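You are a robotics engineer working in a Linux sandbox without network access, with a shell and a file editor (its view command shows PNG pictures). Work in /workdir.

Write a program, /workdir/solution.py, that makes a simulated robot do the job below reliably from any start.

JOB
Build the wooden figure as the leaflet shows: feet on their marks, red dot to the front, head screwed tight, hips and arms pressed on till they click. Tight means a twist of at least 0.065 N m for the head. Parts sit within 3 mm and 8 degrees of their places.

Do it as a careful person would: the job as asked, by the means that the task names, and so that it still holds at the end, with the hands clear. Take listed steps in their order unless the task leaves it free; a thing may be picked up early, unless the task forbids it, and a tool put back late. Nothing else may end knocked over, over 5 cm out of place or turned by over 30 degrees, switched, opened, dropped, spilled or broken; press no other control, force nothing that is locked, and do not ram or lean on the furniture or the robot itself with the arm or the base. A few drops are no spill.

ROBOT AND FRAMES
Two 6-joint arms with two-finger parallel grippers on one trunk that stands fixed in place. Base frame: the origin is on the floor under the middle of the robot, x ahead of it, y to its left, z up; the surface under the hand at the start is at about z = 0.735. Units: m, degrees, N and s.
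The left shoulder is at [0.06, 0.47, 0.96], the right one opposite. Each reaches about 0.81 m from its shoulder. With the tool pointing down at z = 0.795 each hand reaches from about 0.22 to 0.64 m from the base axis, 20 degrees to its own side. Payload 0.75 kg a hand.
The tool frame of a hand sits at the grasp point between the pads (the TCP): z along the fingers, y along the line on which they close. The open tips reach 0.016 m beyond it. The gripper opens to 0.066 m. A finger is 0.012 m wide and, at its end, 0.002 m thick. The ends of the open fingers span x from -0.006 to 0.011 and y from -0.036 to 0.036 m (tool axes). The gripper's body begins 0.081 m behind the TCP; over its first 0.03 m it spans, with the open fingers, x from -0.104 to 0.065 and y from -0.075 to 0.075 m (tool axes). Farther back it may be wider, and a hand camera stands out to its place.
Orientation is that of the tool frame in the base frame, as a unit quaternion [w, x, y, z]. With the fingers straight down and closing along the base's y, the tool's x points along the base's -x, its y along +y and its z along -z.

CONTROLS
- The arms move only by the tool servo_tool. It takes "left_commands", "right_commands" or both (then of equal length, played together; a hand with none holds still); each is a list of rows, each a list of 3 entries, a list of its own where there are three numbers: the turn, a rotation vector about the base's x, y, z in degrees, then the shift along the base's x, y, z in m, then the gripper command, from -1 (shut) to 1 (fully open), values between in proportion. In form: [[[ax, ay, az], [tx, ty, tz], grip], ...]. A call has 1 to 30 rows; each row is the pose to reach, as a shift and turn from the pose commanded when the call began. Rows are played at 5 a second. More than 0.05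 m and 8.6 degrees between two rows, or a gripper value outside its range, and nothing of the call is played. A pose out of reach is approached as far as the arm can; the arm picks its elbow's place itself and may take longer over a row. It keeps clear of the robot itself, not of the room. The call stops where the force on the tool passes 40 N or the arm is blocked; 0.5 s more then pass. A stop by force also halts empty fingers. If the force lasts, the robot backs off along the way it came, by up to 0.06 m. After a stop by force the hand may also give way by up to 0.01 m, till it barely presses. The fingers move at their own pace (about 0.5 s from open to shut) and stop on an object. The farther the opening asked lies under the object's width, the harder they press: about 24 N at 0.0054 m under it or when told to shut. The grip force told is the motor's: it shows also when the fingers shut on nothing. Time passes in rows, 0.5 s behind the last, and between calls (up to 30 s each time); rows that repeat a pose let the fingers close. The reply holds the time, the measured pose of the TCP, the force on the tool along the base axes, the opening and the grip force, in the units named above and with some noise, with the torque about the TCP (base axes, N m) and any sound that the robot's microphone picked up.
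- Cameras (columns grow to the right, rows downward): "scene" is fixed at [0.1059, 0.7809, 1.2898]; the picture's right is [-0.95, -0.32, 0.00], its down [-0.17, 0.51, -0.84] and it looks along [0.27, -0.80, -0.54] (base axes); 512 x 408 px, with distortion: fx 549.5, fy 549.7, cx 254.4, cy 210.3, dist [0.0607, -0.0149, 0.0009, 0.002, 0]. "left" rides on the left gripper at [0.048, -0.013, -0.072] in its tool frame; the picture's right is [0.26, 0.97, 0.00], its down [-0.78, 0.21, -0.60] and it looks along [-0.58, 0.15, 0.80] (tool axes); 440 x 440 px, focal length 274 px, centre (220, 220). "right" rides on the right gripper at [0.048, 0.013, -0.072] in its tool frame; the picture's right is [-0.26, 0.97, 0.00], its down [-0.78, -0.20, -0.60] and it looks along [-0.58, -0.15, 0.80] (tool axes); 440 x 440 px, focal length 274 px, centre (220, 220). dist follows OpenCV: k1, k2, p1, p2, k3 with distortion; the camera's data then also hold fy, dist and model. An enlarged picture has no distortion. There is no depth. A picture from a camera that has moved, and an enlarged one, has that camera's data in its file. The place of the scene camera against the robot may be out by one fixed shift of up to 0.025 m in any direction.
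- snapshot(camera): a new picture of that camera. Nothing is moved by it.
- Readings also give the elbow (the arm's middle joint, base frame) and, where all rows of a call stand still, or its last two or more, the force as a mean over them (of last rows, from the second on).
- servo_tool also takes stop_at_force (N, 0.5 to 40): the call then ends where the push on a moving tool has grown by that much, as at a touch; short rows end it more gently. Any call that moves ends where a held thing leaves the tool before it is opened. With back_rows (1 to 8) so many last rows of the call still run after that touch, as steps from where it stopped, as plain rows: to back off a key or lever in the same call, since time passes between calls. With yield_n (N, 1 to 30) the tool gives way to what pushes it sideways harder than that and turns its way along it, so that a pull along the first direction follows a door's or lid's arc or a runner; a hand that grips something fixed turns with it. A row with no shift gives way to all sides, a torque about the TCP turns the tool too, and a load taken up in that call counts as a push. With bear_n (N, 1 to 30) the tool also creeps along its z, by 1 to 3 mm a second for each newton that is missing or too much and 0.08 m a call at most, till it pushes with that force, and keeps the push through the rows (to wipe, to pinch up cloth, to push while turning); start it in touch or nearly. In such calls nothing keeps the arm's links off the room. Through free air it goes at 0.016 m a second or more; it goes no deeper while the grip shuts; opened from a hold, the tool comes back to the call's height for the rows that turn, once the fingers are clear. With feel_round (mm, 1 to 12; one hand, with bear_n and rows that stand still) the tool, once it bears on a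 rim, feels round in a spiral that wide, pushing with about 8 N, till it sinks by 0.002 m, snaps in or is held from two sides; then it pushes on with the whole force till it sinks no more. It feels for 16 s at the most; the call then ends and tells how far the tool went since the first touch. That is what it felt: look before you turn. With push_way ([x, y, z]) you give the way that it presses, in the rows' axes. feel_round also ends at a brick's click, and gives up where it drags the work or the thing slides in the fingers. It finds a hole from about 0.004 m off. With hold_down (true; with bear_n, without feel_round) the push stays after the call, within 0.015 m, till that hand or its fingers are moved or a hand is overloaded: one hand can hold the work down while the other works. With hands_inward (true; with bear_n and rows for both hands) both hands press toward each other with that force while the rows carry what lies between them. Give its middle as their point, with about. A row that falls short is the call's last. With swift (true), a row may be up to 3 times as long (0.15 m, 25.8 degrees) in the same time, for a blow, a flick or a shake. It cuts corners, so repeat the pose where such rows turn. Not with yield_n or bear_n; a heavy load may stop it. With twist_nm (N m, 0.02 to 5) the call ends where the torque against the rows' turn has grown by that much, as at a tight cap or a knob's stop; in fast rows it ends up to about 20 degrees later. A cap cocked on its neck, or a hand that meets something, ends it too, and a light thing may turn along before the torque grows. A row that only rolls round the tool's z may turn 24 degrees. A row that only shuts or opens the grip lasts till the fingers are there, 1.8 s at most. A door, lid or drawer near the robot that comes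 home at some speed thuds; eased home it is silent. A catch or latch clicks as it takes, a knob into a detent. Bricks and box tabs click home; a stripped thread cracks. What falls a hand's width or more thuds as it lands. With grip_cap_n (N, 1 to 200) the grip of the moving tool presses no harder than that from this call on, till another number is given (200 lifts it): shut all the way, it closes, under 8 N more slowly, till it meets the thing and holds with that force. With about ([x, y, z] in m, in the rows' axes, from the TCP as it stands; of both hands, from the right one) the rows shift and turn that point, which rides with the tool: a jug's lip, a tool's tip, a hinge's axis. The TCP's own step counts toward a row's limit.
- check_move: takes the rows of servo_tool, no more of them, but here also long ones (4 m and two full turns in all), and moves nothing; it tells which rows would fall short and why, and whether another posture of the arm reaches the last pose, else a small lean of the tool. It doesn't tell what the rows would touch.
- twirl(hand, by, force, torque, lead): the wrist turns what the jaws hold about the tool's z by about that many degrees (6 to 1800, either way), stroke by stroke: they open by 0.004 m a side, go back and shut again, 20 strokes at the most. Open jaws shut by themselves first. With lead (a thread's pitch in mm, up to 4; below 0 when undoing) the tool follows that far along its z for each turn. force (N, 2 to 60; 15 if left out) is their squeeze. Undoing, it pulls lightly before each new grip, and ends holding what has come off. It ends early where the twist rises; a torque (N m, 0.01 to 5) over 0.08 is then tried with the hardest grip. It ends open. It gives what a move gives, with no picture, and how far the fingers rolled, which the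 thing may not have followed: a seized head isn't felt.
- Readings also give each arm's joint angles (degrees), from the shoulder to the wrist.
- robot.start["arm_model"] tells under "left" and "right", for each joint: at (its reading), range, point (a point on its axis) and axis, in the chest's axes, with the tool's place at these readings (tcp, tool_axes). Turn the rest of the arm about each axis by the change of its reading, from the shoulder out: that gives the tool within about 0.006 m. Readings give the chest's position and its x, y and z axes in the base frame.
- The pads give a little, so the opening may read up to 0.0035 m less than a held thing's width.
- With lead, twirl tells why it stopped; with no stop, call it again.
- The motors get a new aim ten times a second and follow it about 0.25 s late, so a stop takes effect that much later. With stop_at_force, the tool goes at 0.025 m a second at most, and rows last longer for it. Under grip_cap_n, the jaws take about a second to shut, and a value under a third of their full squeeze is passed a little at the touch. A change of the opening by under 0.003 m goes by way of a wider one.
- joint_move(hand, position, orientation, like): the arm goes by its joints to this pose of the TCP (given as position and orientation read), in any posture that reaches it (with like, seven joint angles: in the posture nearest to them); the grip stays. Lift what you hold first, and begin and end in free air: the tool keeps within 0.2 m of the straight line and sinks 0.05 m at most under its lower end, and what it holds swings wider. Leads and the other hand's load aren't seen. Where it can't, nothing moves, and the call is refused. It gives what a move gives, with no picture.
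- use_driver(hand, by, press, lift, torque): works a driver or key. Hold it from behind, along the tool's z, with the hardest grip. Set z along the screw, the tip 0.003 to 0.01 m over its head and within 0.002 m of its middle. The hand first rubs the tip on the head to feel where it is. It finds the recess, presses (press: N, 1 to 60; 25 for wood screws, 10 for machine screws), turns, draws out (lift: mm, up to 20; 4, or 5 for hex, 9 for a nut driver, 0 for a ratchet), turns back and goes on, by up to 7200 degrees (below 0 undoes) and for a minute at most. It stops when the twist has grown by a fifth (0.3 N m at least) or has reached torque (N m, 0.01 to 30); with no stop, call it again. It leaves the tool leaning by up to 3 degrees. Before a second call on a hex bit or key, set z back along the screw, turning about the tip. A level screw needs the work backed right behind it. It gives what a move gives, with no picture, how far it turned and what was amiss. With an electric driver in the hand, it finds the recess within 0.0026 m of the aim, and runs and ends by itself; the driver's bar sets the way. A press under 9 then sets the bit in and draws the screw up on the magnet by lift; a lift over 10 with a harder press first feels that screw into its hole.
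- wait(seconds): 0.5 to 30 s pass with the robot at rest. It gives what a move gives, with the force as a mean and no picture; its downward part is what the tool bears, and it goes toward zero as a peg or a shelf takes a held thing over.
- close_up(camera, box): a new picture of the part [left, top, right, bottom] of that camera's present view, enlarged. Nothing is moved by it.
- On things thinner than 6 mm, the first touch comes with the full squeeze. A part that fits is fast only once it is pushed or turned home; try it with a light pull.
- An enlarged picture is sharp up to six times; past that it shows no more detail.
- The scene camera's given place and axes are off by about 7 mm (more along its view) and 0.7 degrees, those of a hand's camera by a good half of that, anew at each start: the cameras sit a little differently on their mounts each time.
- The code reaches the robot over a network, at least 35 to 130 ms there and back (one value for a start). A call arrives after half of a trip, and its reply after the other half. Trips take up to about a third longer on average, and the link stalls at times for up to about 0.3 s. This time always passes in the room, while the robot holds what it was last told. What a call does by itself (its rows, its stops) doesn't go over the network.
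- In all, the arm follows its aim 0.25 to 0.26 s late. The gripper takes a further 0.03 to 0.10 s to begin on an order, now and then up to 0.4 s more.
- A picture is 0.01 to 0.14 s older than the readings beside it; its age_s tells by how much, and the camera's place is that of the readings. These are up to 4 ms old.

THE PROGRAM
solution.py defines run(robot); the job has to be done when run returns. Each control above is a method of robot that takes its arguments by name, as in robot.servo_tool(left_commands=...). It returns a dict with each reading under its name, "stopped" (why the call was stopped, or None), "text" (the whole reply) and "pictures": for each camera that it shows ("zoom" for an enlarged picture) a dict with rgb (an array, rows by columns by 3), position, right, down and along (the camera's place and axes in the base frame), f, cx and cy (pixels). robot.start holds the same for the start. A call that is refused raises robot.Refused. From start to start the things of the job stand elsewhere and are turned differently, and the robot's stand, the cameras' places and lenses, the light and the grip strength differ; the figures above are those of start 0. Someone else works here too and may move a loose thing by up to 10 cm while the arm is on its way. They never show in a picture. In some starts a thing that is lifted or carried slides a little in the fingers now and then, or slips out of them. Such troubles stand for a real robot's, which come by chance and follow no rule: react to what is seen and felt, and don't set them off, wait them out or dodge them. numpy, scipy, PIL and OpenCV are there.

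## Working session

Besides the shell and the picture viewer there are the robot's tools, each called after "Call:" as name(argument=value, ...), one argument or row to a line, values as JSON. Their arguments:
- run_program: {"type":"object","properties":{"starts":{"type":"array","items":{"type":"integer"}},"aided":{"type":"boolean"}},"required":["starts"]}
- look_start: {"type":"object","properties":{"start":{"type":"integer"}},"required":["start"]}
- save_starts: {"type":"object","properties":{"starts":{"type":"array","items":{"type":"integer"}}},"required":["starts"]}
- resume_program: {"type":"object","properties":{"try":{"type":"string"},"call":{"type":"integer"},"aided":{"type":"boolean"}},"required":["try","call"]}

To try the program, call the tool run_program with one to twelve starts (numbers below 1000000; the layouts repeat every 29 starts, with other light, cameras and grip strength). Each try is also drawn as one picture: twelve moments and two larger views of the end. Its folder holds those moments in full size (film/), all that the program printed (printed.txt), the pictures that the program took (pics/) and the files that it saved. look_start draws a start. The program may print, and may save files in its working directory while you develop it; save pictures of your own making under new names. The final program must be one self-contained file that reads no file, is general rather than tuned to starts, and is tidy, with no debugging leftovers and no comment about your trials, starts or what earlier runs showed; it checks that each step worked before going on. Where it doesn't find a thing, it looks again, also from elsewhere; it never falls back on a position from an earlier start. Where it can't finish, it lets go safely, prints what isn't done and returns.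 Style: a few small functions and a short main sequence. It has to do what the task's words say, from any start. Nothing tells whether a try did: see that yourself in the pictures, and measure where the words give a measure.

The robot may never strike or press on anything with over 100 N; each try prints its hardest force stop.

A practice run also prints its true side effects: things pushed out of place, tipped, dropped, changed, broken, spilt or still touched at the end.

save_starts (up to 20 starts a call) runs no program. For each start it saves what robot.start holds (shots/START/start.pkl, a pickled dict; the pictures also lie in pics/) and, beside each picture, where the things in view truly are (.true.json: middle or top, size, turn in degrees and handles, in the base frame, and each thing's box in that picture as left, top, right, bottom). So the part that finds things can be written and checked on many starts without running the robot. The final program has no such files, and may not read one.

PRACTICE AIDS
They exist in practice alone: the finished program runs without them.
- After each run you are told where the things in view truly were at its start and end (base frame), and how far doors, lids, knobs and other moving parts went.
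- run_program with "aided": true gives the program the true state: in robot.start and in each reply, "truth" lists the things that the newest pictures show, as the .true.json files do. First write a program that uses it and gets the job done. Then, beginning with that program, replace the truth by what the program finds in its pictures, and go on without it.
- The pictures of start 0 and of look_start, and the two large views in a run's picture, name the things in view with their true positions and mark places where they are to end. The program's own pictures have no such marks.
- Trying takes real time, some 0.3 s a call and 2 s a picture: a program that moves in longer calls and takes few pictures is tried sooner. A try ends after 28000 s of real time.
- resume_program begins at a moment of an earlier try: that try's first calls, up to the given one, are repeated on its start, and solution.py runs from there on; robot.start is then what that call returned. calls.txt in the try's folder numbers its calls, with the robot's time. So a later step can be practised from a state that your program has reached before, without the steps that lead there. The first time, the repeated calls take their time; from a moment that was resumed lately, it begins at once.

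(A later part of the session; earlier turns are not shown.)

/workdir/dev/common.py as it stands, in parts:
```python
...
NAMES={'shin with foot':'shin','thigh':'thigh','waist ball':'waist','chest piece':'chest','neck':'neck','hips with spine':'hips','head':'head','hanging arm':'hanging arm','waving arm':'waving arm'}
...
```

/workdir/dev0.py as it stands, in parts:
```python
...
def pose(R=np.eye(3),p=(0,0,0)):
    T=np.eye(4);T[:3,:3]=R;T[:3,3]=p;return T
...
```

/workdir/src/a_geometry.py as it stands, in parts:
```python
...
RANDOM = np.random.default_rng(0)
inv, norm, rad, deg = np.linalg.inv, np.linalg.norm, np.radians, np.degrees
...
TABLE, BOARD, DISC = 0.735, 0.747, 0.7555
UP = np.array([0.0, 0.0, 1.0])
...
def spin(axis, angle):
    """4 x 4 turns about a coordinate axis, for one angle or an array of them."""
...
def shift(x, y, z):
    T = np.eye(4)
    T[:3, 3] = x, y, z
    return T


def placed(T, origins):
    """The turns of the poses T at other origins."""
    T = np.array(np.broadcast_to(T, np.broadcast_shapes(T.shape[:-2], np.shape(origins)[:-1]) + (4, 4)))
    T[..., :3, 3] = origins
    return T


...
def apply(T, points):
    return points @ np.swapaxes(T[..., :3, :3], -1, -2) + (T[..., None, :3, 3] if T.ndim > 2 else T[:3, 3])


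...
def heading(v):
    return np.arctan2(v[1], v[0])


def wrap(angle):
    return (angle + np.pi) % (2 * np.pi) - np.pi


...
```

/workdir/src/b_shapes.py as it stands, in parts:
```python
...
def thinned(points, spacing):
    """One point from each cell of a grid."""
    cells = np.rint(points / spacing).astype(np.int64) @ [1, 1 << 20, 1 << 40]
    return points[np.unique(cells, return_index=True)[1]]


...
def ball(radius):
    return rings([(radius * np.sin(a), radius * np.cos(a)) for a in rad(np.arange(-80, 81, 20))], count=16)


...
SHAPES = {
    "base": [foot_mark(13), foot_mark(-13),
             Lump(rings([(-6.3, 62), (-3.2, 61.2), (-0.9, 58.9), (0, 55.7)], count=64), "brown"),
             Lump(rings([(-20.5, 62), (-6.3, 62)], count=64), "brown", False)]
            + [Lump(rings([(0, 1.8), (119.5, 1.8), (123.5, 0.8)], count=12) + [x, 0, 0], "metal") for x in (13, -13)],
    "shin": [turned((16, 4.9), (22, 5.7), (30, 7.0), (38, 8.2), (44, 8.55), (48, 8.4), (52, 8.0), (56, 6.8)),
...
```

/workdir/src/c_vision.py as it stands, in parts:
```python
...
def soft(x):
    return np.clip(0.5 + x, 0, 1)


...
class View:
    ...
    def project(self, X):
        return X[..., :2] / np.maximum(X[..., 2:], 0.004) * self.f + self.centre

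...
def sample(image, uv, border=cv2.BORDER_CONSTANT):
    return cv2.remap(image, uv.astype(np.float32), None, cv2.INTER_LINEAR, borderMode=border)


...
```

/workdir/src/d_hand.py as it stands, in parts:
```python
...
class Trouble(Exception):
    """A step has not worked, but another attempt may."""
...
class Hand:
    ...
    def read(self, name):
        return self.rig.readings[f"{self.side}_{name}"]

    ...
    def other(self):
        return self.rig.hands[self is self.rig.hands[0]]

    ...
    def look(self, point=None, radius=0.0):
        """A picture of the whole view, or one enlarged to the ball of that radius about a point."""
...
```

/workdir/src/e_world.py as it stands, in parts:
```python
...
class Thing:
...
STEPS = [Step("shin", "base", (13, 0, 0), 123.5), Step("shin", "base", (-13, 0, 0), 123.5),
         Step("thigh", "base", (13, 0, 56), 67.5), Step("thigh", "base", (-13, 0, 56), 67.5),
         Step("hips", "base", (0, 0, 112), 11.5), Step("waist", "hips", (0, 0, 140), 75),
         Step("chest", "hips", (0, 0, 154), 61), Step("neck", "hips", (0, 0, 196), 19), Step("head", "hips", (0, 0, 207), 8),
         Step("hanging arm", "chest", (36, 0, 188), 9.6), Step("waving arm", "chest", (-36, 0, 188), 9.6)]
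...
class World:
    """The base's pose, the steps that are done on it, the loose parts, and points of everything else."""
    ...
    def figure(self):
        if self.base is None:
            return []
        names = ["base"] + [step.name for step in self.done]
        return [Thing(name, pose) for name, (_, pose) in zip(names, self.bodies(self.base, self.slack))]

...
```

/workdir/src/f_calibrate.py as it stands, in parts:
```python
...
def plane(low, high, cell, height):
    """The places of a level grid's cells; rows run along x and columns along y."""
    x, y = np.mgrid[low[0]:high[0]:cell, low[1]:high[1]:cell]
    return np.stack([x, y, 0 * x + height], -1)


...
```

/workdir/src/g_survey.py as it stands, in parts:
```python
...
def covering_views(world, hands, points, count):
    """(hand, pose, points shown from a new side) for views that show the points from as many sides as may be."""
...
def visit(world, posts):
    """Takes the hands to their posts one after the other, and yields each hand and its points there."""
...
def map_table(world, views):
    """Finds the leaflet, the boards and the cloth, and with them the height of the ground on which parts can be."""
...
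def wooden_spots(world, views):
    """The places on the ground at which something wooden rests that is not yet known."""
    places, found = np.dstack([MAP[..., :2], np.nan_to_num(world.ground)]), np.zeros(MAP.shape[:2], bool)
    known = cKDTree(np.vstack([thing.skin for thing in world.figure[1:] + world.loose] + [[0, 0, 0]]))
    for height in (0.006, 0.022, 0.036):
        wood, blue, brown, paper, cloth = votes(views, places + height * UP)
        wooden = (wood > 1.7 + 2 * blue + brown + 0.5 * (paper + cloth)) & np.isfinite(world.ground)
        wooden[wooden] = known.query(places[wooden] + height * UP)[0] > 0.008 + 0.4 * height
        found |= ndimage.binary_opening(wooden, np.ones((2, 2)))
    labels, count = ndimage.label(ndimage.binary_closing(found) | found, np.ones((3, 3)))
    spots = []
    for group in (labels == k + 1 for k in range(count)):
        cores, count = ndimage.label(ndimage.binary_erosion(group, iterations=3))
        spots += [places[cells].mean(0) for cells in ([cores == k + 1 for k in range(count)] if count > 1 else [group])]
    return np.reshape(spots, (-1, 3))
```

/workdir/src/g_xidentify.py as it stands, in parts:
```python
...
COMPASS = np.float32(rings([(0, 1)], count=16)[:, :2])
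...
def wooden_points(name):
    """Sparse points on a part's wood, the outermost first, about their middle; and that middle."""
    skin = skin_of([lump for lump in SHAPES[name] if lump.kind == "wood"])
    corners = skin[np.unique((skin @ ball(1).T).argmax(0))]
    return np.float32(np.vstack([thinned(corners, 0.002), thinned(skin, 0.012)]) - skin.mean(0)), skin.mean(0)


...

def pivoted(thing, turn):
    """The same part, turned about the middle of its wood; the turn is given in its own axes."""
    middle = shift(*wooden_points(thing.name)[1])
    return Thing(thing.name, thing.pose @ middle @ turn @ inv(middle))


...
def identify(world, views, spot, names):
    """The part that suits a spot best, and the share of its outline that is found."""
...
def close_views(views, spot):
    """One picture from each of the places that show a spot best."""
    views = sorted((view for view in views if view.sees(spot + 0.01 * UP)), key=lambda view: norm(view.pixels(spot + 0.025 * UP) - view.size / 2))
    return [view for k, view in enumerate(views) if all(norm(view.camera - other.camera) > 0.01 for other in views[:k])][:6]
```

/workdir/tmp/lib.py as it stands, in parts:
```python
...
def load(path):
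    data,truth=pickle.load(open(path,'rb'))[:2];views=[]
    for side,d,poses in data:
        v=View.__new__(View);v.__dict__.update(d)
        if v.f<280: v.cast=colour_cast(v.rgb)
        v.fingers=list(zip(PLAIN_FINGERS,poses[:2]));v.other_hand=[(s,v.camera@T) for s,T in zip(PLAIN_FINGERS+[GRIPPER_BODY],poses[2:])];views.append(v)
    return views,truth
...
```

```bash
cd /workdir; python3 - <<'E'
p='src/g_survey.py';s=open(p).read()
s=s.replace('''    labels, count = ndimage.label(ndimage.binary_closing(found) | found, np.ones((3, 3)))
    spots = []
    for group in (labels == k + 1 for k in range(count)):
        cores, count = ndimage.label(ndimage.binary_erosion(group, iterations=3))
''','''    labels, count = ndimage.label(ndimage.binary_dilation(found, iterations=2), np.ones((3, 3)))
    spots = []
    for group in (found & (labels == k + 1) for k in range(count)):
        cores, count = ndimage.label(ndimage.binary_erosion(group, iterations=3))
''')
open(p,'w').write(s)
p='src/g_xidentify.py';s=open(p).read()
a=s.index('@cache');b=s.index('def pivoted')
s=s[:a]+'''@cache
def key_points(name):
    """The middle of a part's wood, and about it: its outermost points, points all over it, and points on its metal."""
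    wood, metal = (np.vstack([lump.skin for lump in SHAPES[name] if lump.kind == kind] + [np.zeros((0, 3))])
                   for kind in ("wood", "metal"))
    groups = thinned(wood[(wood @ ball(1).T).argmax(0)], 0.002), thinned(wood, 0.012), thinned(metal, 0.012)
    return wood.mean(0), *(np.float32(points - wood.mean(0)) for points in groups)


def likeness(images, name, poses):
    """How well a part with its middle at each of the poses explains the wood and the thin things in the pictures."""
    score = 0
    for view, wood, thin, blur in images:
        corners, skin, metal = (view.project(apply(np.float32(inv(view.camera) @ poses), points)) for points in key_points(name)[1:])
        rim = np.take_along_axis(corners, (COMPASS @ np.float32(corners).transpose(0, 2, 1)).argmax(2)[..., None], 1)
        score += (sample(wood, rim - blur * COMPASS) - sample(wood, rim + blur * COMPASS)).mean(1) + 0.5 * sample(wood, skin).mean(1)
        score += sample(thin, metal).mean(1) if metal.size else 0
    return score


def guesses(views, spot, names):
    """For each kind of part the pose at a spot that looks likeliest, bred from random ones."""
    scales, stages = [view.f / norm(view.camera[:3, 3] - spot) for view in views], []
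    thins = [soft(cv2.absdiff(view.rgb, cv2.medianBlur(view.rgb, int(0.016 * scale) | 1)).max(2) / 25 - 0.8) * ~view.masked
             for view, scale in zip(views, scales)]
    for size, keep in ((0.004, 40), (0.003, 30), (0.002, 20), (0.0015, 12), (0.001, 8), (0.001, 1)):
        stages.append((size, keep, [(view, *(cv2.GaussianBlur(np.float32(image), (0, 0), size * scale)
                                             for image in (view.woodenness / 100, thin)), size * scale)
                                    for view, thin, scale in zip(views, thins, scales)]))
    for name in names:
        middle, corners, _, metal = key_points(name)
        tilt = RANDOM.choice([0, 20, 40, 60, 90, 90, 90, 180], 1000)
        poses = spin(2, RANDOM.uniform(0, 7, 1000)) @ spin(0, rad(tilt)) @ spin(2, RANDOM.integers(0, 12, 1000) * np.pi / 6)
        lift = np.outer(-apply(poses, corners)[..., 2].min(1), UP)
        poses = placed(poses, spot + lift + RANDOM.normal(0, [0.004, 0.004, 0], (1000, 3)))
        for size, keep, images in stages:
            best = poses[np.argsort(-likeness(images, name, poses))[:keep]]
            steps = RANDOM.normal(0, [size / 4 / np.vstack([corners, metal]).std()] * 3 + [size / 2] * 3, (240, 6))
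            poses = np.array([*best, *map(nudge, itertools.cycle(best), steps)])
        yield Thing(name, best[0] @ shift(*-middle))


'''+s[b:]
s=s.replace("wooden_points(thing.name)[1]","key_points(thing.name)[0]")
s+='''

def missing_parts(world):
    names = [step.name for step in STEPS[len(world.done):]]
    for thing in world.loose:
        names.remove(thing.name)
    return names


def adopt_parts(world, views, spots):
    """Adds to the loose parts those missing ones that the pictures show at the spots."""
    names = sorted(set(missing_parts(world)))
    found = [identify(world, shown, spot, names) for spot in spots if len(shown := close_views(views, spot)) > 1]
    for thing, score in sorted(found, key=lambda f: -f[1]):
        thing.score=score
        apart = all(np.median(cKDTree(other.skin).query(thing.skin)[0]) > 0.006 for other in world.loose)
        if score > (0.33 if thing.name == "chest" else 0.45) and apart and thing.name in missing_parts(world):
            world.loose.append(thing)


def survey(world, hands):
    """Finds the things on the table and every part that is not yet on the figure."""
    world.loose, wide, close = [], [], []
    for attempt in range(4):
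        if attempt != 1:
            area = plane((0.2, -0.32), (0.67, 0.43), 0.04, TABLE).reshape(-1, 3)
            wide += [hand.look() for hand, _ in visit(world, covering_views(world, hands, area, 6 if attempt else 11))]
        map_table(world, wide)
        spots, fixed = wooden_spots(world, wide), world.fixed
        world.fixed = np.vstack([fixed] + [spots + height * UP for height in np.arange(0, 0.11, 0.01)])
        for hand, points in visit(world, covering_views(world, hands, spots + 0.025 * UP, 12) if len(spots) else []):
            wide.append(hand.look())
            close += [hand.look(point, 0.06) for point in points]
        adopt_parts(world, close, spots)
        if not missing_parts(world):
            return map_table(world, wide)
    raise Trouble(f"these parts are nowhere to be seen: {', '.join(missing_parts(world))}")
'''
open(p,'w').write(s)
E
cat > tmp/t8.py <<'E'
exec(open('/workdir/tmp/lib.py').read())
import time
for s in [int(a) for a in sys.argv[1:]]:
    path=f'runs/020_start{s}/survey.pkl';V,truth=load(path);w=World();w.base=pickle.load(open(path,'rb'))[2]
    wide=[v for v in V if v.f<280];close=[v for v in V if v.f>=280];t=time.time();o=[];hit=set();n=[]
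    parts=[t for t in truth if t['name'] in NAMES];C=np.array([t['centre'] for t in parts])[:,:2]
    for k in (11,30,30):
        if missing_parts(w): map_table(w,wide[:k]);S=wooden_spots(w,wide[:k]);adopt_parts(w,close,S);n.append((len(S),len(w.loose)))
    for g in w.loose:
        d=norm(C-g.middle[:2],axis=1);j=d.argmin();ok=d[j]<.02 and NAMES[parts[j]['name']]==g.name;tl=deg(np.arccos(g.pose[2,2]))
        if ok: hit.add(j)
        o.append(f"{g.name[:3]}{'' if ok else '!!!!'} {g.score:.2f}"+(f" {tl:.0f}/{parts[j]['tilt']}" if ok and abs(tl-parts[j]['tilt'])>1.5 else '')+(f" y{deg(wrap(heading(g.pose[:,0])-rad(parts[j]['yaw']+180))):.0f}" if g.name=='chest' and ok else ''))
    print(s,'%.0fs'%(time.time()-t),n,', '.join(sorted(o)),'MISS',[parts[j]['name'] for j in range(len(parts)) if j not in hit])
E
(python3 tmp/t8.py 0 1 4 5 0 1 > tmp/o1 &  python3 tmp/t8.py 6 13 18 21 18 5 > tmp/o2; wait; cat tmp/o1 tmp/o2)
```

```text
0 23s [(11, 11)] che 0.45 y-0, han 0.64, hea 0.88, hip 0.77, nec 0.86, shi 0.69, shi 0.79, thi 0.88, thi 0.91, wai 0.71, wav 0.71 MISS []
1 40s [(13, 10), (4, 11)] che 0.63 y1, han 0.62, hea 0.84, hip 0.68, nec 0.97, shi 0.74, shi 0.77, thi 0.61, thi 0.79, wai 0.85, wav 0.66 MISS []
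4 23s [(12, 11)] che 0.45 y0, han 0.64, hea 0.89, hip 0.80, nec 0.93, shi 0.64, shi 0.81, thi 0.73, thi 0.88, wai 0.77, wav 0.72 MISS []
5 25s [(13, 11)] che 0.43 85/81 y-1, han 0.62, hea 0.95, hip 0.87, nec 0.81, shi 0.75, shi 0.79, thi 0.85, thi 0.87, wai 0.92, wav 0.70 91/89 MISS []
0 23s [(11, 11)] che 0.45 y-0, han 0.62, hea 0.86, hip 0.77, nec 0.86, shi 0.69, shi 0.79, thi 0.88, thi 0.89, wai 0.71, wav 0.71 MISS []
1 40s [(13, 10), (4, 11)] che 0.63 y1, han 0.63, hea 0.81, hip 0.67, nec 0.96, shi 0.73, shi 0.78, thi 0.62, thi 0.79, wai 0.86, wav 0.67 MISS []
6 45s [(13, 10), (5, 11)] che 0.51 y-1, han 0.65, hea 0.71, hip 0.73, nec 0.89, shi 0.76, shi 0.78, thi 0.74, thi 0.90, wai 0.96, wav 0.68 MISS []
13 22s [(12, 11)] che 0.44 y1, han 0.68, hea 0.80, hip 0.76, nec 0.97, shi 0.72, shi 0.78, thi 0.68, thi 0.75, wai 0.70, wav 0.69 MISS []
18 35s [(12, 10), (1, 10), (1, 11)] che 0.60 y1, han 0.61, hea 0.90, hip 0.76, nec 0.86, shi 0.64, shi 0.75, thi 0.79, thi 0.88, wai 0.71, wav 0.68 MISS []
21 25s [(11, 11)] che 0.58 y-1, han 0.61, hea 0.79, hip 0.75, nec 0.69, shi 0.76, shi 0.78, thi 0.90, thi 0.93, wai 0.90, wav 0.69 MISS []
18 31s [(12, 10), (1, 11)] che 0.60 y1, han 0.61, hea 0.92, hip 0.76, nec 0.63 12/0, shi 0.64, shi 0.75, thi 0.78, thi 0.89, wai 0.71, wav 0.68 MISS []
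5 36s [(13, 10), (4, 10), (4, 10)] che 0.42 85/81 y-1, han 0.62, hea 0.93, hip 0.86, nec 0.72, shi 0.78, shi 0.79, thi 0.86, thi 0.88, wai 0.92 MISS ['waving arm']
```

```bash
cd /workdir; ls; wc -l src/*.py dev/*.py
```

```text
__pycache__
bak
build.py
dev
dev0.py
kin.py
montage.py
pics
runs
shots
showlog.py
solution.py
src
start0
tmp
tools_truth.py
  136 src/a_geometry.py
  134 src/b_shapes.py
  239 src/c_vision.py
  165 src/d_hand.py
  206 src/e_world.py
  168 src/f_calibrate.py
  102 src/g_survey.py
  176 src/g_xidentify.py
  154 src/h_plan.py
  231 src/i_handle.py
   18 dev/a1.py
   39 dev/cal.py
   83 dev/common.py
   15 dev/h1.py
   19 dev/h2.py
   10 dev/h3.py
   13 dev/sv.py
 1908 total
```

```bash
cd /workdir; cat src/a_geometry.py src/b_shapes.py src/c_vision.py
```

```text
"""Builds the wooden figure with two soft arms, guided by the two hand cameras."""
import itertools
import re
from collections import namedtuple
from functools import cache, cached_property

import cv2
import numpy as np
from scipy import ndimage
from scipy.optimize import least_squares
from scipy.spatial import ConvexHull, cKDTree
from scipy.spatial.transform import Rotation

cv2.setNumThreads(1)
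RANDOM = np.random.default_rng(0)
inv, norm, rad, deg = np.linalg.inv, np.linalg.norm, np.radians, np.degrees

# ---------------------------------------------------------------- geometry

TABLE, BOARD, DISC = 0.735, 0.747, 0.7555
UP = np.array([0.0, 0.0, 1.0])
SIDE = {"left": -1, "right": 1}
JOINT_LOW, JOINT_HIGH = rad([-175, -104, 2, -175, -105, -175]), rad([175, 70, 170, 175, 126, 175])
UPPER_ARM, FOREARM, WRIST = np.array([0.0595, 0.0, 0.3]), 0.3, 0.1997


def spin(axis, angle):
    """4 x 4 turns about a coordinate axis, for one angle or an array of them."""
    i, j = (axis + 1) % 3, (axis + 2) % 3
    T = np.zeros(np.shape(angle) + (4, 4))
    T[..., axis, axis] = T[..., 3, 3] = 1
    T[..., i, i] = T[..., j, j] = np.cos(angle)
    T[..., j, i] = np.sin(angle)
    T[..., i, j] = -T[..., j, i]
    return T


def shift(x, y, z):
    T = np.eye(4)
    T[:3, 3] = x, y, z
    return T


def placed(T, origins):
    """The turns of the poses T at other origins."""
    T = np.array(np.broadcast_to(T, np.broadcast_shapes(T.shape[:-2], np.shape(origins)[:-1]) + (4, 4)))
    T[..., :3, 3] = origins
    return T


def raised(T, height):
    return placed(T, T[..., :3, 3] + height * UP)


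def twist(x):
    """The pose that a rotation vector and a shift stand for."""
    T = shift(*x[3:6])
    T[:3, :3] = cv2.Rodrigues(np.array(x[:3], float))[0]
    return T


def turn_of(T):
    return Rotation.from_matrix(T[..., :3, :3]).as_rotvec()


def nudge(T, x):
    """T turned about its own origin and shifted, both along the parent's axes."""
    moved = twist(x) @ T
    moved[:3, 3] = T[:3, 3] + x[3:6]
    return moved


def backed(T, distance):
    """Tool poses drawn back along the fingers."""
    return T @ shift(0, 0, -distance)


def gap(A, B):
    """The nudge that takes pose A to pose B."""
    return np.r_[turn_of(B @ inv(A)), B[:3, 3] - A[:3, 3]]


def apply(T, points):
    return points @ np.swapaxes(T[..., :3, :3], -1, -2) + (T[..., None, :3, 3] if T.ndim > 2 else T[:3, 3])


def unit(v):
    return v / np.maximum(norm(v, axis=-1, keepdims=True), 1e-12)


def heading(v):
    return np.arctan2(v[1], v[0])


def wrap(angle):
    return (angle + np.pi) % (2 * np.pi) - np.pi


def tool_turn(azimuth, lean, roll=0.0):
    """Fingers pointing down, then leant towards the azimuth and rolled (degrees)."""
    return spin(2, rad(azimuth)) @ spin(1, rad(180 - lean)) @ spin(2, rad(roll))


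def shoulder(side):
    return np.array([0.06, -0.47 * SIDE[side], 0.96])


def links(side, q):
    """Poses of the elbow, the wrist and the tool at the joint angles q (... x 6)."""
    elbow = shift(*shoulder(side)) @ spin(2, q[..., 0]) @ spin(1, q[..., 1]) @ shift(*UPPER_ARM)
    wrist = elbow @ spin(1, q[..., 2]) @ shift(0, 0, FOREARM) @ spin(2, q[..., 3])
    return elbow, wrist, wrist @ spin(1, q[..., 4]) @ spin(2, q[..., 5]) @ shift(0, 0, WRIST)


def joints(side, T, offsets=0.0):
    """Joint angles for tool poses, and by how much they clear the limits (below 0: out of reach)."""
    w = T[..., :3, 3] - WRIST * T[..., :3, 2] - shoulder(side)
    upper, kink = norm(UPPER_ARM), np.arctan2(UPPER_ARM[0], UPPER_ARM[2])
    c = ((w * w).sum(-1) - upper**2 - FOREARM**2) / (2 * upper * FOREARM)
    bend = np.arccos(np.clip(c, -1, 1))
    yaw = np.arctan2(w[..., 1], w[..., 0])
    pitch = np.arctan2(np.hypot(w[..., 0], w[..., 1]), w[..., 2]) - kink
    pitch = pitch - np.arctan2(FOREARM * np.sin(bend), upper + FOREARM * np.cos(bend))
    M = spin(1, -pitch - bend - kink) @ spin(2, -yaw) @ T
    q = np.stack([yaw, pitch, bend + kink, np.arctan2(M[..., 1, 2], M[..., 0, 2]),
                  np.arccos(np.clip(M[..., 2, 2], -1, 1)), np.arctan2(M[..., 2, 1], -M[..., 2, 0])], -1) - offsets
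    room = np.minimum(q - JOINT_LOW, JOINT_HIGH - q).min(-1)
    return q, np.minimum(np.minimum(room, q[..., 4] - rad(10)), (0.985 - c) * 3)


def camera_mount(side):
    s = SIDE[side]
    u, _, v = np.linalg.svd([[-0.2558 * s, -0.7763, -0.5762], [0.9667, -0.2054 * s, -0.1525 * s], [0, -0.596, 0.803]])
    T = shift(0.0482, 0.0128 * s, -0.0726)
    T[:3, :3] = u @ v
    return T


# ---------------------------------------------------------------- shapes, as convex lumps (sizes in mm)

# An outline of a material is not traced where it lies over one of the materials listed with it.
MATERIALS = {"wood": ["wood"], "brown": ["wood", "metal", "brown"], "metal": ["wood", "metal"],
             "black": ["black", "wood"], "mark": ["wood", "metal"]}


class Lump:
    def __init__(self, points, kind="wood", traced=True):
        self.points, self.kind, self.traced = np.reshape(points, (-1, 3)) / 1000, kind, traced

    @cached_property
    def planes(self):
        return ConvexHull(self.points).equations

    @cached_property
    def skin(self):
        """Points about 2.5 mm apart all over the surface."""
        if self.kind == "mark":
            return self.points
        patches = []
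        for corners in self.points[ConvexHull(self.points).simplices]:
            n = int(np.ptp(corners, axis=0).max() / 0.002) + 2
            a, b = np.triu_indices(n)
            patches.append(np.c_[a, b - a, n - 1 - b] @ corners / (n - 1))
        return thinned(np.vstack(patches), 0.0025)


def thinned(points, spacing):
    """One point from each cell of a grid."""
    cells = np.rint(points / spacing).astype(np.int64) @ [1, 1 << 20, 1 << 40]
    return points[np.unique(cells, return_index=True)[1]]


def skin_of(shape):
    return np.vstack([lump.skin for lump in shape])


def rings(rows, power=2.0, count=24):
    """Superellipses with the rows (z, radius) or (z, half width, half depth)."""
    a = np.arange(count) * 2 * np.pi / count
    c, s = (np.sign(v) * abs(v) ** (2 / power) for v in (np.cos(a), np.sin(a)))
    return np.vstack([np.c_[row[1] * c, row[-1] * s, np.full(count, row[0])] for row in rows])


def ball(radius):
    return rings([(radius * np.sin(a), radius * np.cos(a)) for a in rad(np.arange(-80, 81, 20))], count=16)


def box(x, y, z):
    return np.array(list(itertools.product(x, y, z)), float)


def limb(points, x, z, angle):
    """Points laid from (x, z) along the direction that is turned by the angle from up towards x."""
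    return apply(shift(x, 0, z) @ spin(1, rad(angle)), points)


def turned(*rows):
    return Lump(rings(rows))


def arm_shape(*joints_xz):
    """An arm about the middle of its shoulder ball, from the (x, z) of its top, elbow, wrist and tip."""
    profiles = [[(0, 6.5), (0.12, 6.9), (0.3, 6.9), (0.6, 6.1), (0.88, 5.3)],
                [(0.1, 5.4), (0.3, 6.0), (0.55, 5.4), (0.93, 4.0)],
                [(0.1, 2.9, 3.6), (0.3, 4.2, 5.2), (0.5, 4.6, 5.6), (0.75, 4.0, 4.9), (1, 2.0, 2.5)]]
    lumps = [Lump(ball(8.8))]
    for (a, b), profile in zip(itertools.pairwise(np.array(joints_xz)), profiles):
        rows = [(row[0] * norm(b - a), *row[1:]) for row in profile]
        lumps.append(Lump(limb(rings(rows, count=16), *a, deg(np.arctan2(*(b - a))))))
    return lumps + [Lump(ball(r) + [x, 0, z]) for (x, z), r in zip(joints_xz[1:3], (5.4, 3.8))]


def foot_mark(x):
    a = np.arange(32) * np.pi / 16 + np.pi / 32
    return Lump(np.c_[x + 9.1 * np.cos(a), 8.55 * np.sin(a) + np.where(a < np.pi, 19.2, -1.0), 0 * a], "mark")


def board_shape(x, y, pegs):
    return [Lump(box((-x, x), (-y, y), (-12, 0)), "brown")] + [
        Lump(rings([(0, 2), (top, 2)], count=8) + [*place, 0], "metal") for *place, top in pegs]


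def finger_shape(s):
    tip = np.array([(-1.3, 0, 16), (8.9, 0, 16), (8.4, 1.7, 16), (-1.5, 1, 16),
                    (-16.8, 4.3, -26), (18.1, 4.8, -26), (16.2, 21.1, -26), (-17.3, 19.5, -26)])
    root = np.vstack([tip[4:], box((-30, 33), (3, 30), (-60, -45))])
    return [Lump(tip * [1, s, 1], "black"), Lump(root * [1, s, 1], "black", False)]


FINGERS = [finger_shape(1), finger_shape(-1)]
GRIPPER_BODY = [Lump(box((-30, 30), (-78, 78), (-125, -77)), "black", False),
                Lump(box((-104, -30), (-25, 25), (-135, -93)), "black", False),
                Lump(box((38, 66), (-28, 28), (-95, -68)), "black", False)]
LEAFLET = Lump(np.vstack([box((-2, 195), (-212, 212), (0,)), box((94, 99), (-212, 212), (267,))]))
BOARDS = [board_shape(75, 70, [(-50, -35, 12), (0, -34, 10), (-30, 42, 18)]),
          board_shape(47.5, 70, box((-28, 28), (-25.5, 42.5), (21,)))]
SHAPES = {
    "base": [foot_mark(13), foot_mark(-13),
             Lump(rings([(-6.3, 62), (-3.2, 61.2), (-0.9, 58.9), (0, 55.7)], count=64), "brown"),
             Lump(rings([(-20.5, 62), (-6.3, 62)], count=64), "brown", False)]
            + [Lump(rings([(0, 1.8), (119.5, 1.8), (123.5, 0.8)], count=12) + [x, 0, 0], "metal") for x in (13, -13)],
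    "shin": [turned((16, 4.9), (22, 5.7), (30, 7.0), (38, 8.2), (44, 8.55), (48, 8.4), (52, 8.0), (56, 6.8)),
             Lump(ball(5.7) + [0, 0, 12.2]),
             Lump(np.vstack([rings([(0, r), (7.5, r)], 2.6, 16) + [0, y, 0] for y, r in ((-1.7, 6.3), (19.4, 6.8))]))],
    "thigh": [turned((9, 7.1), (20, 8.6), (30, 9.8), (36, 10.5), (40, 10.7), (45, 9.8)),
              turned((0, 5.1), (2, 6.4), (4, 7), (6, 7), (8, 6.3), (9.5, 5)),
              turned((45, 7.5), (47, 8.35), (49, 8.75), (51, 8.75), (53, 8.25), (56, 6.35))],
    "hips": [Lump(rings([(0, 22.3, 13.4), (3, 24.1, 14.8), (8, 25.1, 15.3), (14, 23.6, 14.2), (20, 21.2, 12.8),
                         (28, 16.3, 10)], 2.45, 32)),
             Lump(box((-2.45, 2.45), (-2.45, 2.45), (28, 83)), "metal"),
             Lump(rings([(83, 1.7), (102.3, 1.7), (103, 1.1)], count=12), "metal")],
    "waist": [turned((0, 9.9), (2, 11), (4.5, 11.8), (7, 12.05), (9.5, 11.8), (12, 11), (14, 9.9))],
    "chest": [Lump(rings([(0, 15.9, 10.1), (10, 18.9, 11.7), (20, 21.6, 13.3), (28, 23.6, 14.4), (34, 24, 14.7),
                          (39, 22.3, 12.7), (42, 18, 10.3)], 2.5, 32))]
             + [Lump(box((20 * s, 39.6 * s), (-2.6, 2.6), (23.6, 25.4)), "metal") for s in (1, -1)]
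             + [Lump(box((34 * s, 38 * s), (-1.9, 1.9), (25.4, 35)), "metal") for s in (1, -1)],
    "neck": [turned((0, 6.1), (2, 6.75), (5.5, 7), (9, 6.75), (11, 6.1))],
    "head": [turned((0, 6.7), (3, 8.7), (7, 10.5), (12, 11.95), (17, 12.8), (21, 12.9), (25, 12.1), (28, 10.8),
                    (31, 8.5), (33, 5.2), (34, 1.8))],
    "hanging arm": arm_shape((9.3, -5.4), (20.9, -41.8), (25.8, -74.8), (27, -96.1)),
    "waving arm": arm_shape((-8, 0.7), (-44.1, 3.6), (-64.5, 30.7), (-75.1, 48.8)),
}


def untraced(shape):
    """The same shape as mere background, which hides outlines or blends with them."""
    return [Lump(lump.points * 1000, lump.kind, False) for lump in shape if lump.kind != "mark"]


BACKGROUND = {name: untraced(shape) for name, shape in SHAPES.items()}


# ---------------------------------------------------------------- fitting shapes to pictures

TABLE_TINT = np.array([-0.52, 0.005])


def tints(rgb):
    """Warmth and greenness of colours, both independent of the brightness."""
    r, g, b = np.moveaxis(np.log(rgb + 6.0), -1, 0)
    return np.stack([r - b, g - (r + b) / 2], -1)


def soft(x):
    return np.clip(0.5 + x, 0, 1)


def colour_classes(rgb, cast):
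    """How much each colour looks like each material, from 0 to 1."""
    warmth, green = np.moveaxis(tints(rgb) - cast, -1, 0)
    light = rgb.max(-1)
    glare, burnt = np.clip((light - 130) / 90, 0, 1), np.clip((light - 240) / 12, 0, 1)
    warm = soft((warmth - 0.2 + 0.2 * glare + 0.15 * burnt) / 0.15) * soft((light - 18) / 12)
    red, cloth = soft((-0.1 - green) / 0.05), soft((green - 0.1 * warmth - 0.15 - 0.03 * burnt) / 0.04)
    yellow = soft((green - 0.022 - 0.025 * abs(warmth) - 0.03 * burnt) / 0.025)
    brown = np.maximum(warm, soft((warmth + 0.08) / 0.1) * soft((light - 70) / 30)) * (1 - yellow) * (1 - red) * (1 - burnt)
    blue = soft((-0.36 - warmth) / 0.12) * soft((light - 24) / 15)
    return {"warm": np.maximum(warm * (1 - burnt * (1 - yellow)), brown), "wood": warm * yellow * (1 - cloth), "brown": brown,
            "red": warm * red, "cloth": warm * cloth, "paper": (1 - warm * yellow) * (1 - brown) * (1 - blue) * soft((light - 130) / 40),
            "shade": soft((warmth + 0.17) / 0.2) * soft((green - 0.02) / 0.05),
            "blue": blue, "black": soft((70 - light) / 40)}


def colour_cast(rgb):
    """How far the table's blue, the bluest thing in a wide picture, is off in it."""
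    tint = tints(cv2.GaussianBlur(rgb.astype(np.float32), (0, 0), 1.5))[rgb.max(-1) > 0.5 * np.percentile(rgb, 90)]
    return np.median(tint[tint[:, 0] < np.percentile(tint[:, 0], 6) + 0.12], 0) - TABLE_TINT


class View:
    """A picture with its lens, its camera's pose and colour cast, and the grippers as they stood."""

    def __init__(self, picture, camera, cast, fingers, other_hand):
        self.rgb = np.ascontiguousarray(picture["rgb"])
        self.f, self.centre = picture["f"], np.array([picture["cx"], picture["cy"]]) - 0.5
        self.size = np.array(self.rgb.shape[1::-1])
        self.camera, self.cast, self.fingers, self.other_hand = camera, cast, fingers, other_hand

    def pixels(self, points):
        return self.project(apply(inv(self.camera), points))

    def bodies(self, things, camera=None):
        """The (shape, pose) of the things and then of the grippers, in the camera's frame."""
        seen = inv(self.camera if camera is None else camera)
        return [(shape, seen @ T) for shape, T in things + self.other_hand] + self.fingers

    def project(self, X):
        return X[..., :2] / np.maximum(X[..., 2:], 0.004) * self.f + self.centre

    def ray(self, uv):
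        return unit(np.append((uv - self.centre) / self.f, np.ones(np.shape(uv)[:-1] + (1,)), -1))

    def shows(self, uv, border=2):
        return ((uv > border) & (uv < self.size - 1 - border)).all(-1)

    @cached_property
    def masked(self):
        """The pixels that the grippers cover."""
        mask = np.zeros(self.size[::-1], np.uint8)
        for shape, T in self.bodies([]):
            for X in (apply(T, lump.points) for lump in shape):
                if X[:, 2].max() > 0.01 and (X[:, 2].min() > 0 or norm(X, axis=1).min() < 0.08):
                    paint(mask, self.project(X))
        return cv2.dilate(mask, np.ones((5, 5), np.uint8)) > 0

    def classes(self, *names):
        """Layers that tell how much each pixel looks like each of these materials."""
        look = colour_classes(cv2.GaussianBlur(self.rgb.astype(np.float32), (0, 0), 0.7), self.cast.astype(np.float32))
        return np.stack([look[name] * ~self.masked for name in names], -1)

    @cached_property
    def layers(self):
        return (100 * self.classes("wood", "blue", "brown", "paper", "cloth")).astype(np.uint8)

    @cached_property
    def woodenness(self):
        """From 100 where a pixel shows wood, or shade close to it, to -100 where it shows something else."""
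        layers = self.classes("wood", "blue", "brown", "paper", "cloth")
        near = cv2.dilate(layers[..., 0], np.ones((int(0.07 * self.f) | 1,) * 2, np.uint8)) * ~self.masked
        shade = near * np.maximum(1 - layers.sum(2), 0)
        return np.clip(layers @ [100, -100, -100, -70, -70] + 70 * shade, -100, 100).astype(np.int8)

    def sees(self, point):
        uv = self.pixels(point)
        return self.shows(uv, 0.03 * self.f) and not self.masked[int(uv[1]), int(uv[0])]


def sample(image, uv, border=cv2.BORDER_CONSTANT):
    return cv2.remap(image, uv.astype(np.float32), None, cv2.INTER_LINEAR, borderMode=border)


def paint(image, uv, value=1):
    """Fills the convex hull of the points."""
    cv2.fillConvexPoly(image, cv2.convexHull(np.rint(np.clip(uv, -9000, 9000) * 8).astype(np.int32)), value, shift=3)


def outline(view, lump, T, spacing):
    """Points of a lump that lie on its outline in the picture, with the outward normals there."""
    uv = view.project(apply(T, lump.points))
    first = cv2.convexHull(uv.astype(np.float32), returnPoints=False)[:, 0]
    second = np.roll(first, -1)
    side = uv[second] - uv[first]
    length = norm(side, axis=1) + 1e-9
    run = np.cumsum(length)
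    at = np.arange(spacing / 2, run[-1], max(spacing, run[-1] / 400))
    k = np.searchsorted(run, at)
    back = ((run[k] - at) / length[k])[:, None]
    return lump.points[first[k]] * back + lump.points[second[k]] * (1 - back), unit(side[k, ::-1] * [1, -1])


def hidden(X, lump, T):
    """Which points (camera frame) lie behind a lump at the pose T."""
    normals = lump.planes[:, :3] @ T[:3, :3].T
    start, rate = lump.planes[:, 3] - normals @ T[:3, 3] - 0.0004, X @ normals.T
    t = -start / np.where(abs(rate) < 1e-9, 1e-9, rate)
    enter, leave = np.where(rate < 0, t, 0).max(1), np.where(rate > 0, t, 9).min(1)
    return (enter < leave) & (enter < 1)


def visible_edges(view, bodies, spacing):
    """Rows of (body, material, point, normal) for the outlines that nothing hides or blends with."""
    cover = {kind: np.zeros(view.size[::-1], np.uint8) for kind in MATERIALS}
    lumps = []
    for index, (shape, T) in enumerate(bodies):
        for lump in shape:
            X = apply(T, lump.points)
            uv = view.project(X)
            if X[:, 2].max() > 0.01 and (uv.max(0) > 0).all() and (uv.min(0) < view.size).all():
                paint(cover[lump.kind], uv)
                lumps.append((index, lump, T))
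    rows = [np.zeros((0, 7))]
    for index, lump, T in lumps:
        if lump.traced:
            points, normals = outline(view, lump, T, spacing)
            X = apply(T, points)
            uv = view.project(X)
            keep = view.shows(uv, 4)
            x, y = np.clip(np.rint(uv + 3 * normals), 0, view.size - 1).astype(int).T
            for kind in MATERIALS[lump.kind]:
                keep &= cover[kind][y, x] == 0
            for _, other, To in lumps:
                if other.kind == "black" != lump.kind and keep.any():
                    keep[keep] = ~hidden(X[keep], other, To)
            label = np.tile([index, list(MATERIALS).index(lump.kind)], (keep.sum(), 1))
            rows.append(np.c_[label, points[keep], normals[keep]])
    return np.vstack(rows)


def find_edges(view, uv, normals, kinds, reach):
    """Offsets along the normals to the edges that best suit the materials, and how clear these are."""
    step = max(0.5, reach / 14)
    s = np.arange(-17, 18) * step + 0.0
    s = np.r_[s[0] - np.arange(5, 0, -1) * step, s, s[-1] + np.arange(1, 6) * step]
    rgb = sample(view.rgb, uv[:, None] + s[:, None] * normals[:, None], cv2.BORDER_REPLICATE).astype(np.float32)
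    rgb = cv2.GaussianBlur(rgb, (7, 1), max(0.6 / step, 0.6), sigmaY=1e-3)
    root = np.sqrt(rgb + 4)
    slope = np.gradient(root, axis=1) / min(step, 1.0)
    contrast, rise = norm(slope, axis=2), slope.sum(2) / 1.7
    hue = norm(np.gradient(tints(rgb + 8) * [7, 22], axis=1), axis=2) / min(step, 1.0) + 0.35 * contrast
    wide = max(1, round(2 / step))
    look = colour_classes(rgb, view.cast)
    inner, outer = (lambda a: np.roll(a, wide, 1)), (lambda a: np.roll(a, -wide, 1))
    wooden = np.maximum(inner(0.2 * look["warm"] + 0.8 * look["wood"]), inner(look["shade"]) * outer(look["blue"]))
    pale = root.min(2)
    score = np.choose(kinds[:, None], [
        hue * wooden * (1 - 0.8 * outer(look["wood"])),
        hue * inner(look["warm"]) * (1 - outer(look["warm"])),
        (0.4 * contrast + 0.25 * hue) * (1 - 0.8 * inner(np.maximum(look["blue"], look["wood"]))),
        np.maximum(rise, 0) * inner(look["black"]),
        0.5 * (pale - np.maximum(np.roll(pale, 2 * wide, 1), np.roll(pale, -2 * wide, 1))),
    ])
    k = (score * np.exp(-0.5 * (s / reach) ** 2) * (abs(s) <= 1.22 * reach)).argmax(1)
    sharp = np.choose(kinds[:, None], [contrast + 0.3 * hue] * 3 + [contrast, pale])
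    n, k = np.arange(len(k)), np.clip(k, 3, len(s) - 4)
    clear = score[n, k]
    for _ in range(2):
        k = k + np.argmax([sharp[n, k - 1], sharp[n, k], sharp[n, k + 1]], 0) - 1
    a, b, c = sharp[n, k - 1], sharp[n, k], sharp[n, k + 1]
    return s[k] + step * np.clip(0.5 * (a - c) / np.minimum(a - 2 * b + c, -1e-6), -1, 1), soft((clear - 0.3) / 0.3)


Fit = namedtuple("Fit", "x information support")


def fit(views, scene, sigma, reaches, start=None):
    """Finds the parameters x under which the outlines of scene(x) lie on the edges in the pictures.

    scene(x) lists, for each view, its (shape, pose in the camera's frame); sigma is the spread of
    each parameter about 0, and reaches are the search ranges (m) of the successive rounds.
    support[view][body] counts the outline points that found their edge, and all that are in sight.
    """
    sigma = np.asarray(sigma, float)
    x = np.zeros(len(sigma)) if start is None else np.array(start, float)
    for reach in reaches:
        now, moved = scene(x), [scene(x + step) for step in np.eye(len(x)) * 1e-6]
        rates, misses, trusts, scales, owners = [], [], [], [], []
        for v, view in enumerate(views):
            rows = visible_edges(view, now[v], 7)
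            if not len(rows):
                continue
            body, kinds, normals = rows[:, 0].astype(int), rows[:, 1].astype(int), rows[:, 5:]
            points = np.c_[rows[:, 2:5], np.ones(len(rows))]
            poses = np.array([T for _, T in now[v]])
            X = np.einsum("nij,nj->ni", poses[body], points)[:, :3]
            pixel = np.median(X[:, 2]) / view.f
            pixels = np.clip(reach / pixel, 2.5, 70)
            miss, trust = find_edges(view, view.project(X), normals, kinds, pixels)
            pull = np.c_[normals, -(normals * X[:, :2]).sum(1) / X[:, 2]] * view.f / X[:, 2:]
            change = (np.array([[T for _, T in m[v]] for m in moved]) - poses)[:, :, :3].reshape(len(x), -1, 12) * 1e6
            noise = 1.0 + 0.0003 / pixel
            rates.append(np.einsum("knp,np->nk", change[:, body], (pull[:, :, None] * points[:, None]).reshape(-1, 12))
                         / noise)
            misses.append(miss / noise)
            trusts.append(trust * np.where(kinds == 2, 0.5, 1))
            scales.append(np.full(len(miss), max(pixels / 4, 0.4 + 0.0001 / pixel) / noise))
            owners.append(np.c_[np.full(len(miss), v), body])
        support = [np.zeros((len(bodies), 2)) for bodies in now]
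        if not rates:
            return Fit(x, np.diag(sigma**-2), support)
        J, miss, trust, scale = (np.concatenate(a) for a in (rates, misses, trusts, scales))
        step = np.zeros(len(x))
        for widen in (3, 2, 1.4, 1, 1):
            weight = trust / (1 + ((miss - J @ step) / (scale * widen)) ** 2) ** 2
            information = (J.T * weight) @ J + np.diag(sigma**-2)
            step = np.linalg.solve(information, J.T @ (weight * miss) - x / sigma**2)
        x = x + step
    for (v, body), good in zip(np.vstack(owners), (abs(miss - J @ step) < 0.65) & (trust > 0.2)):
        support[v][body] += good, 1
    return Fit(x, information, support)
```

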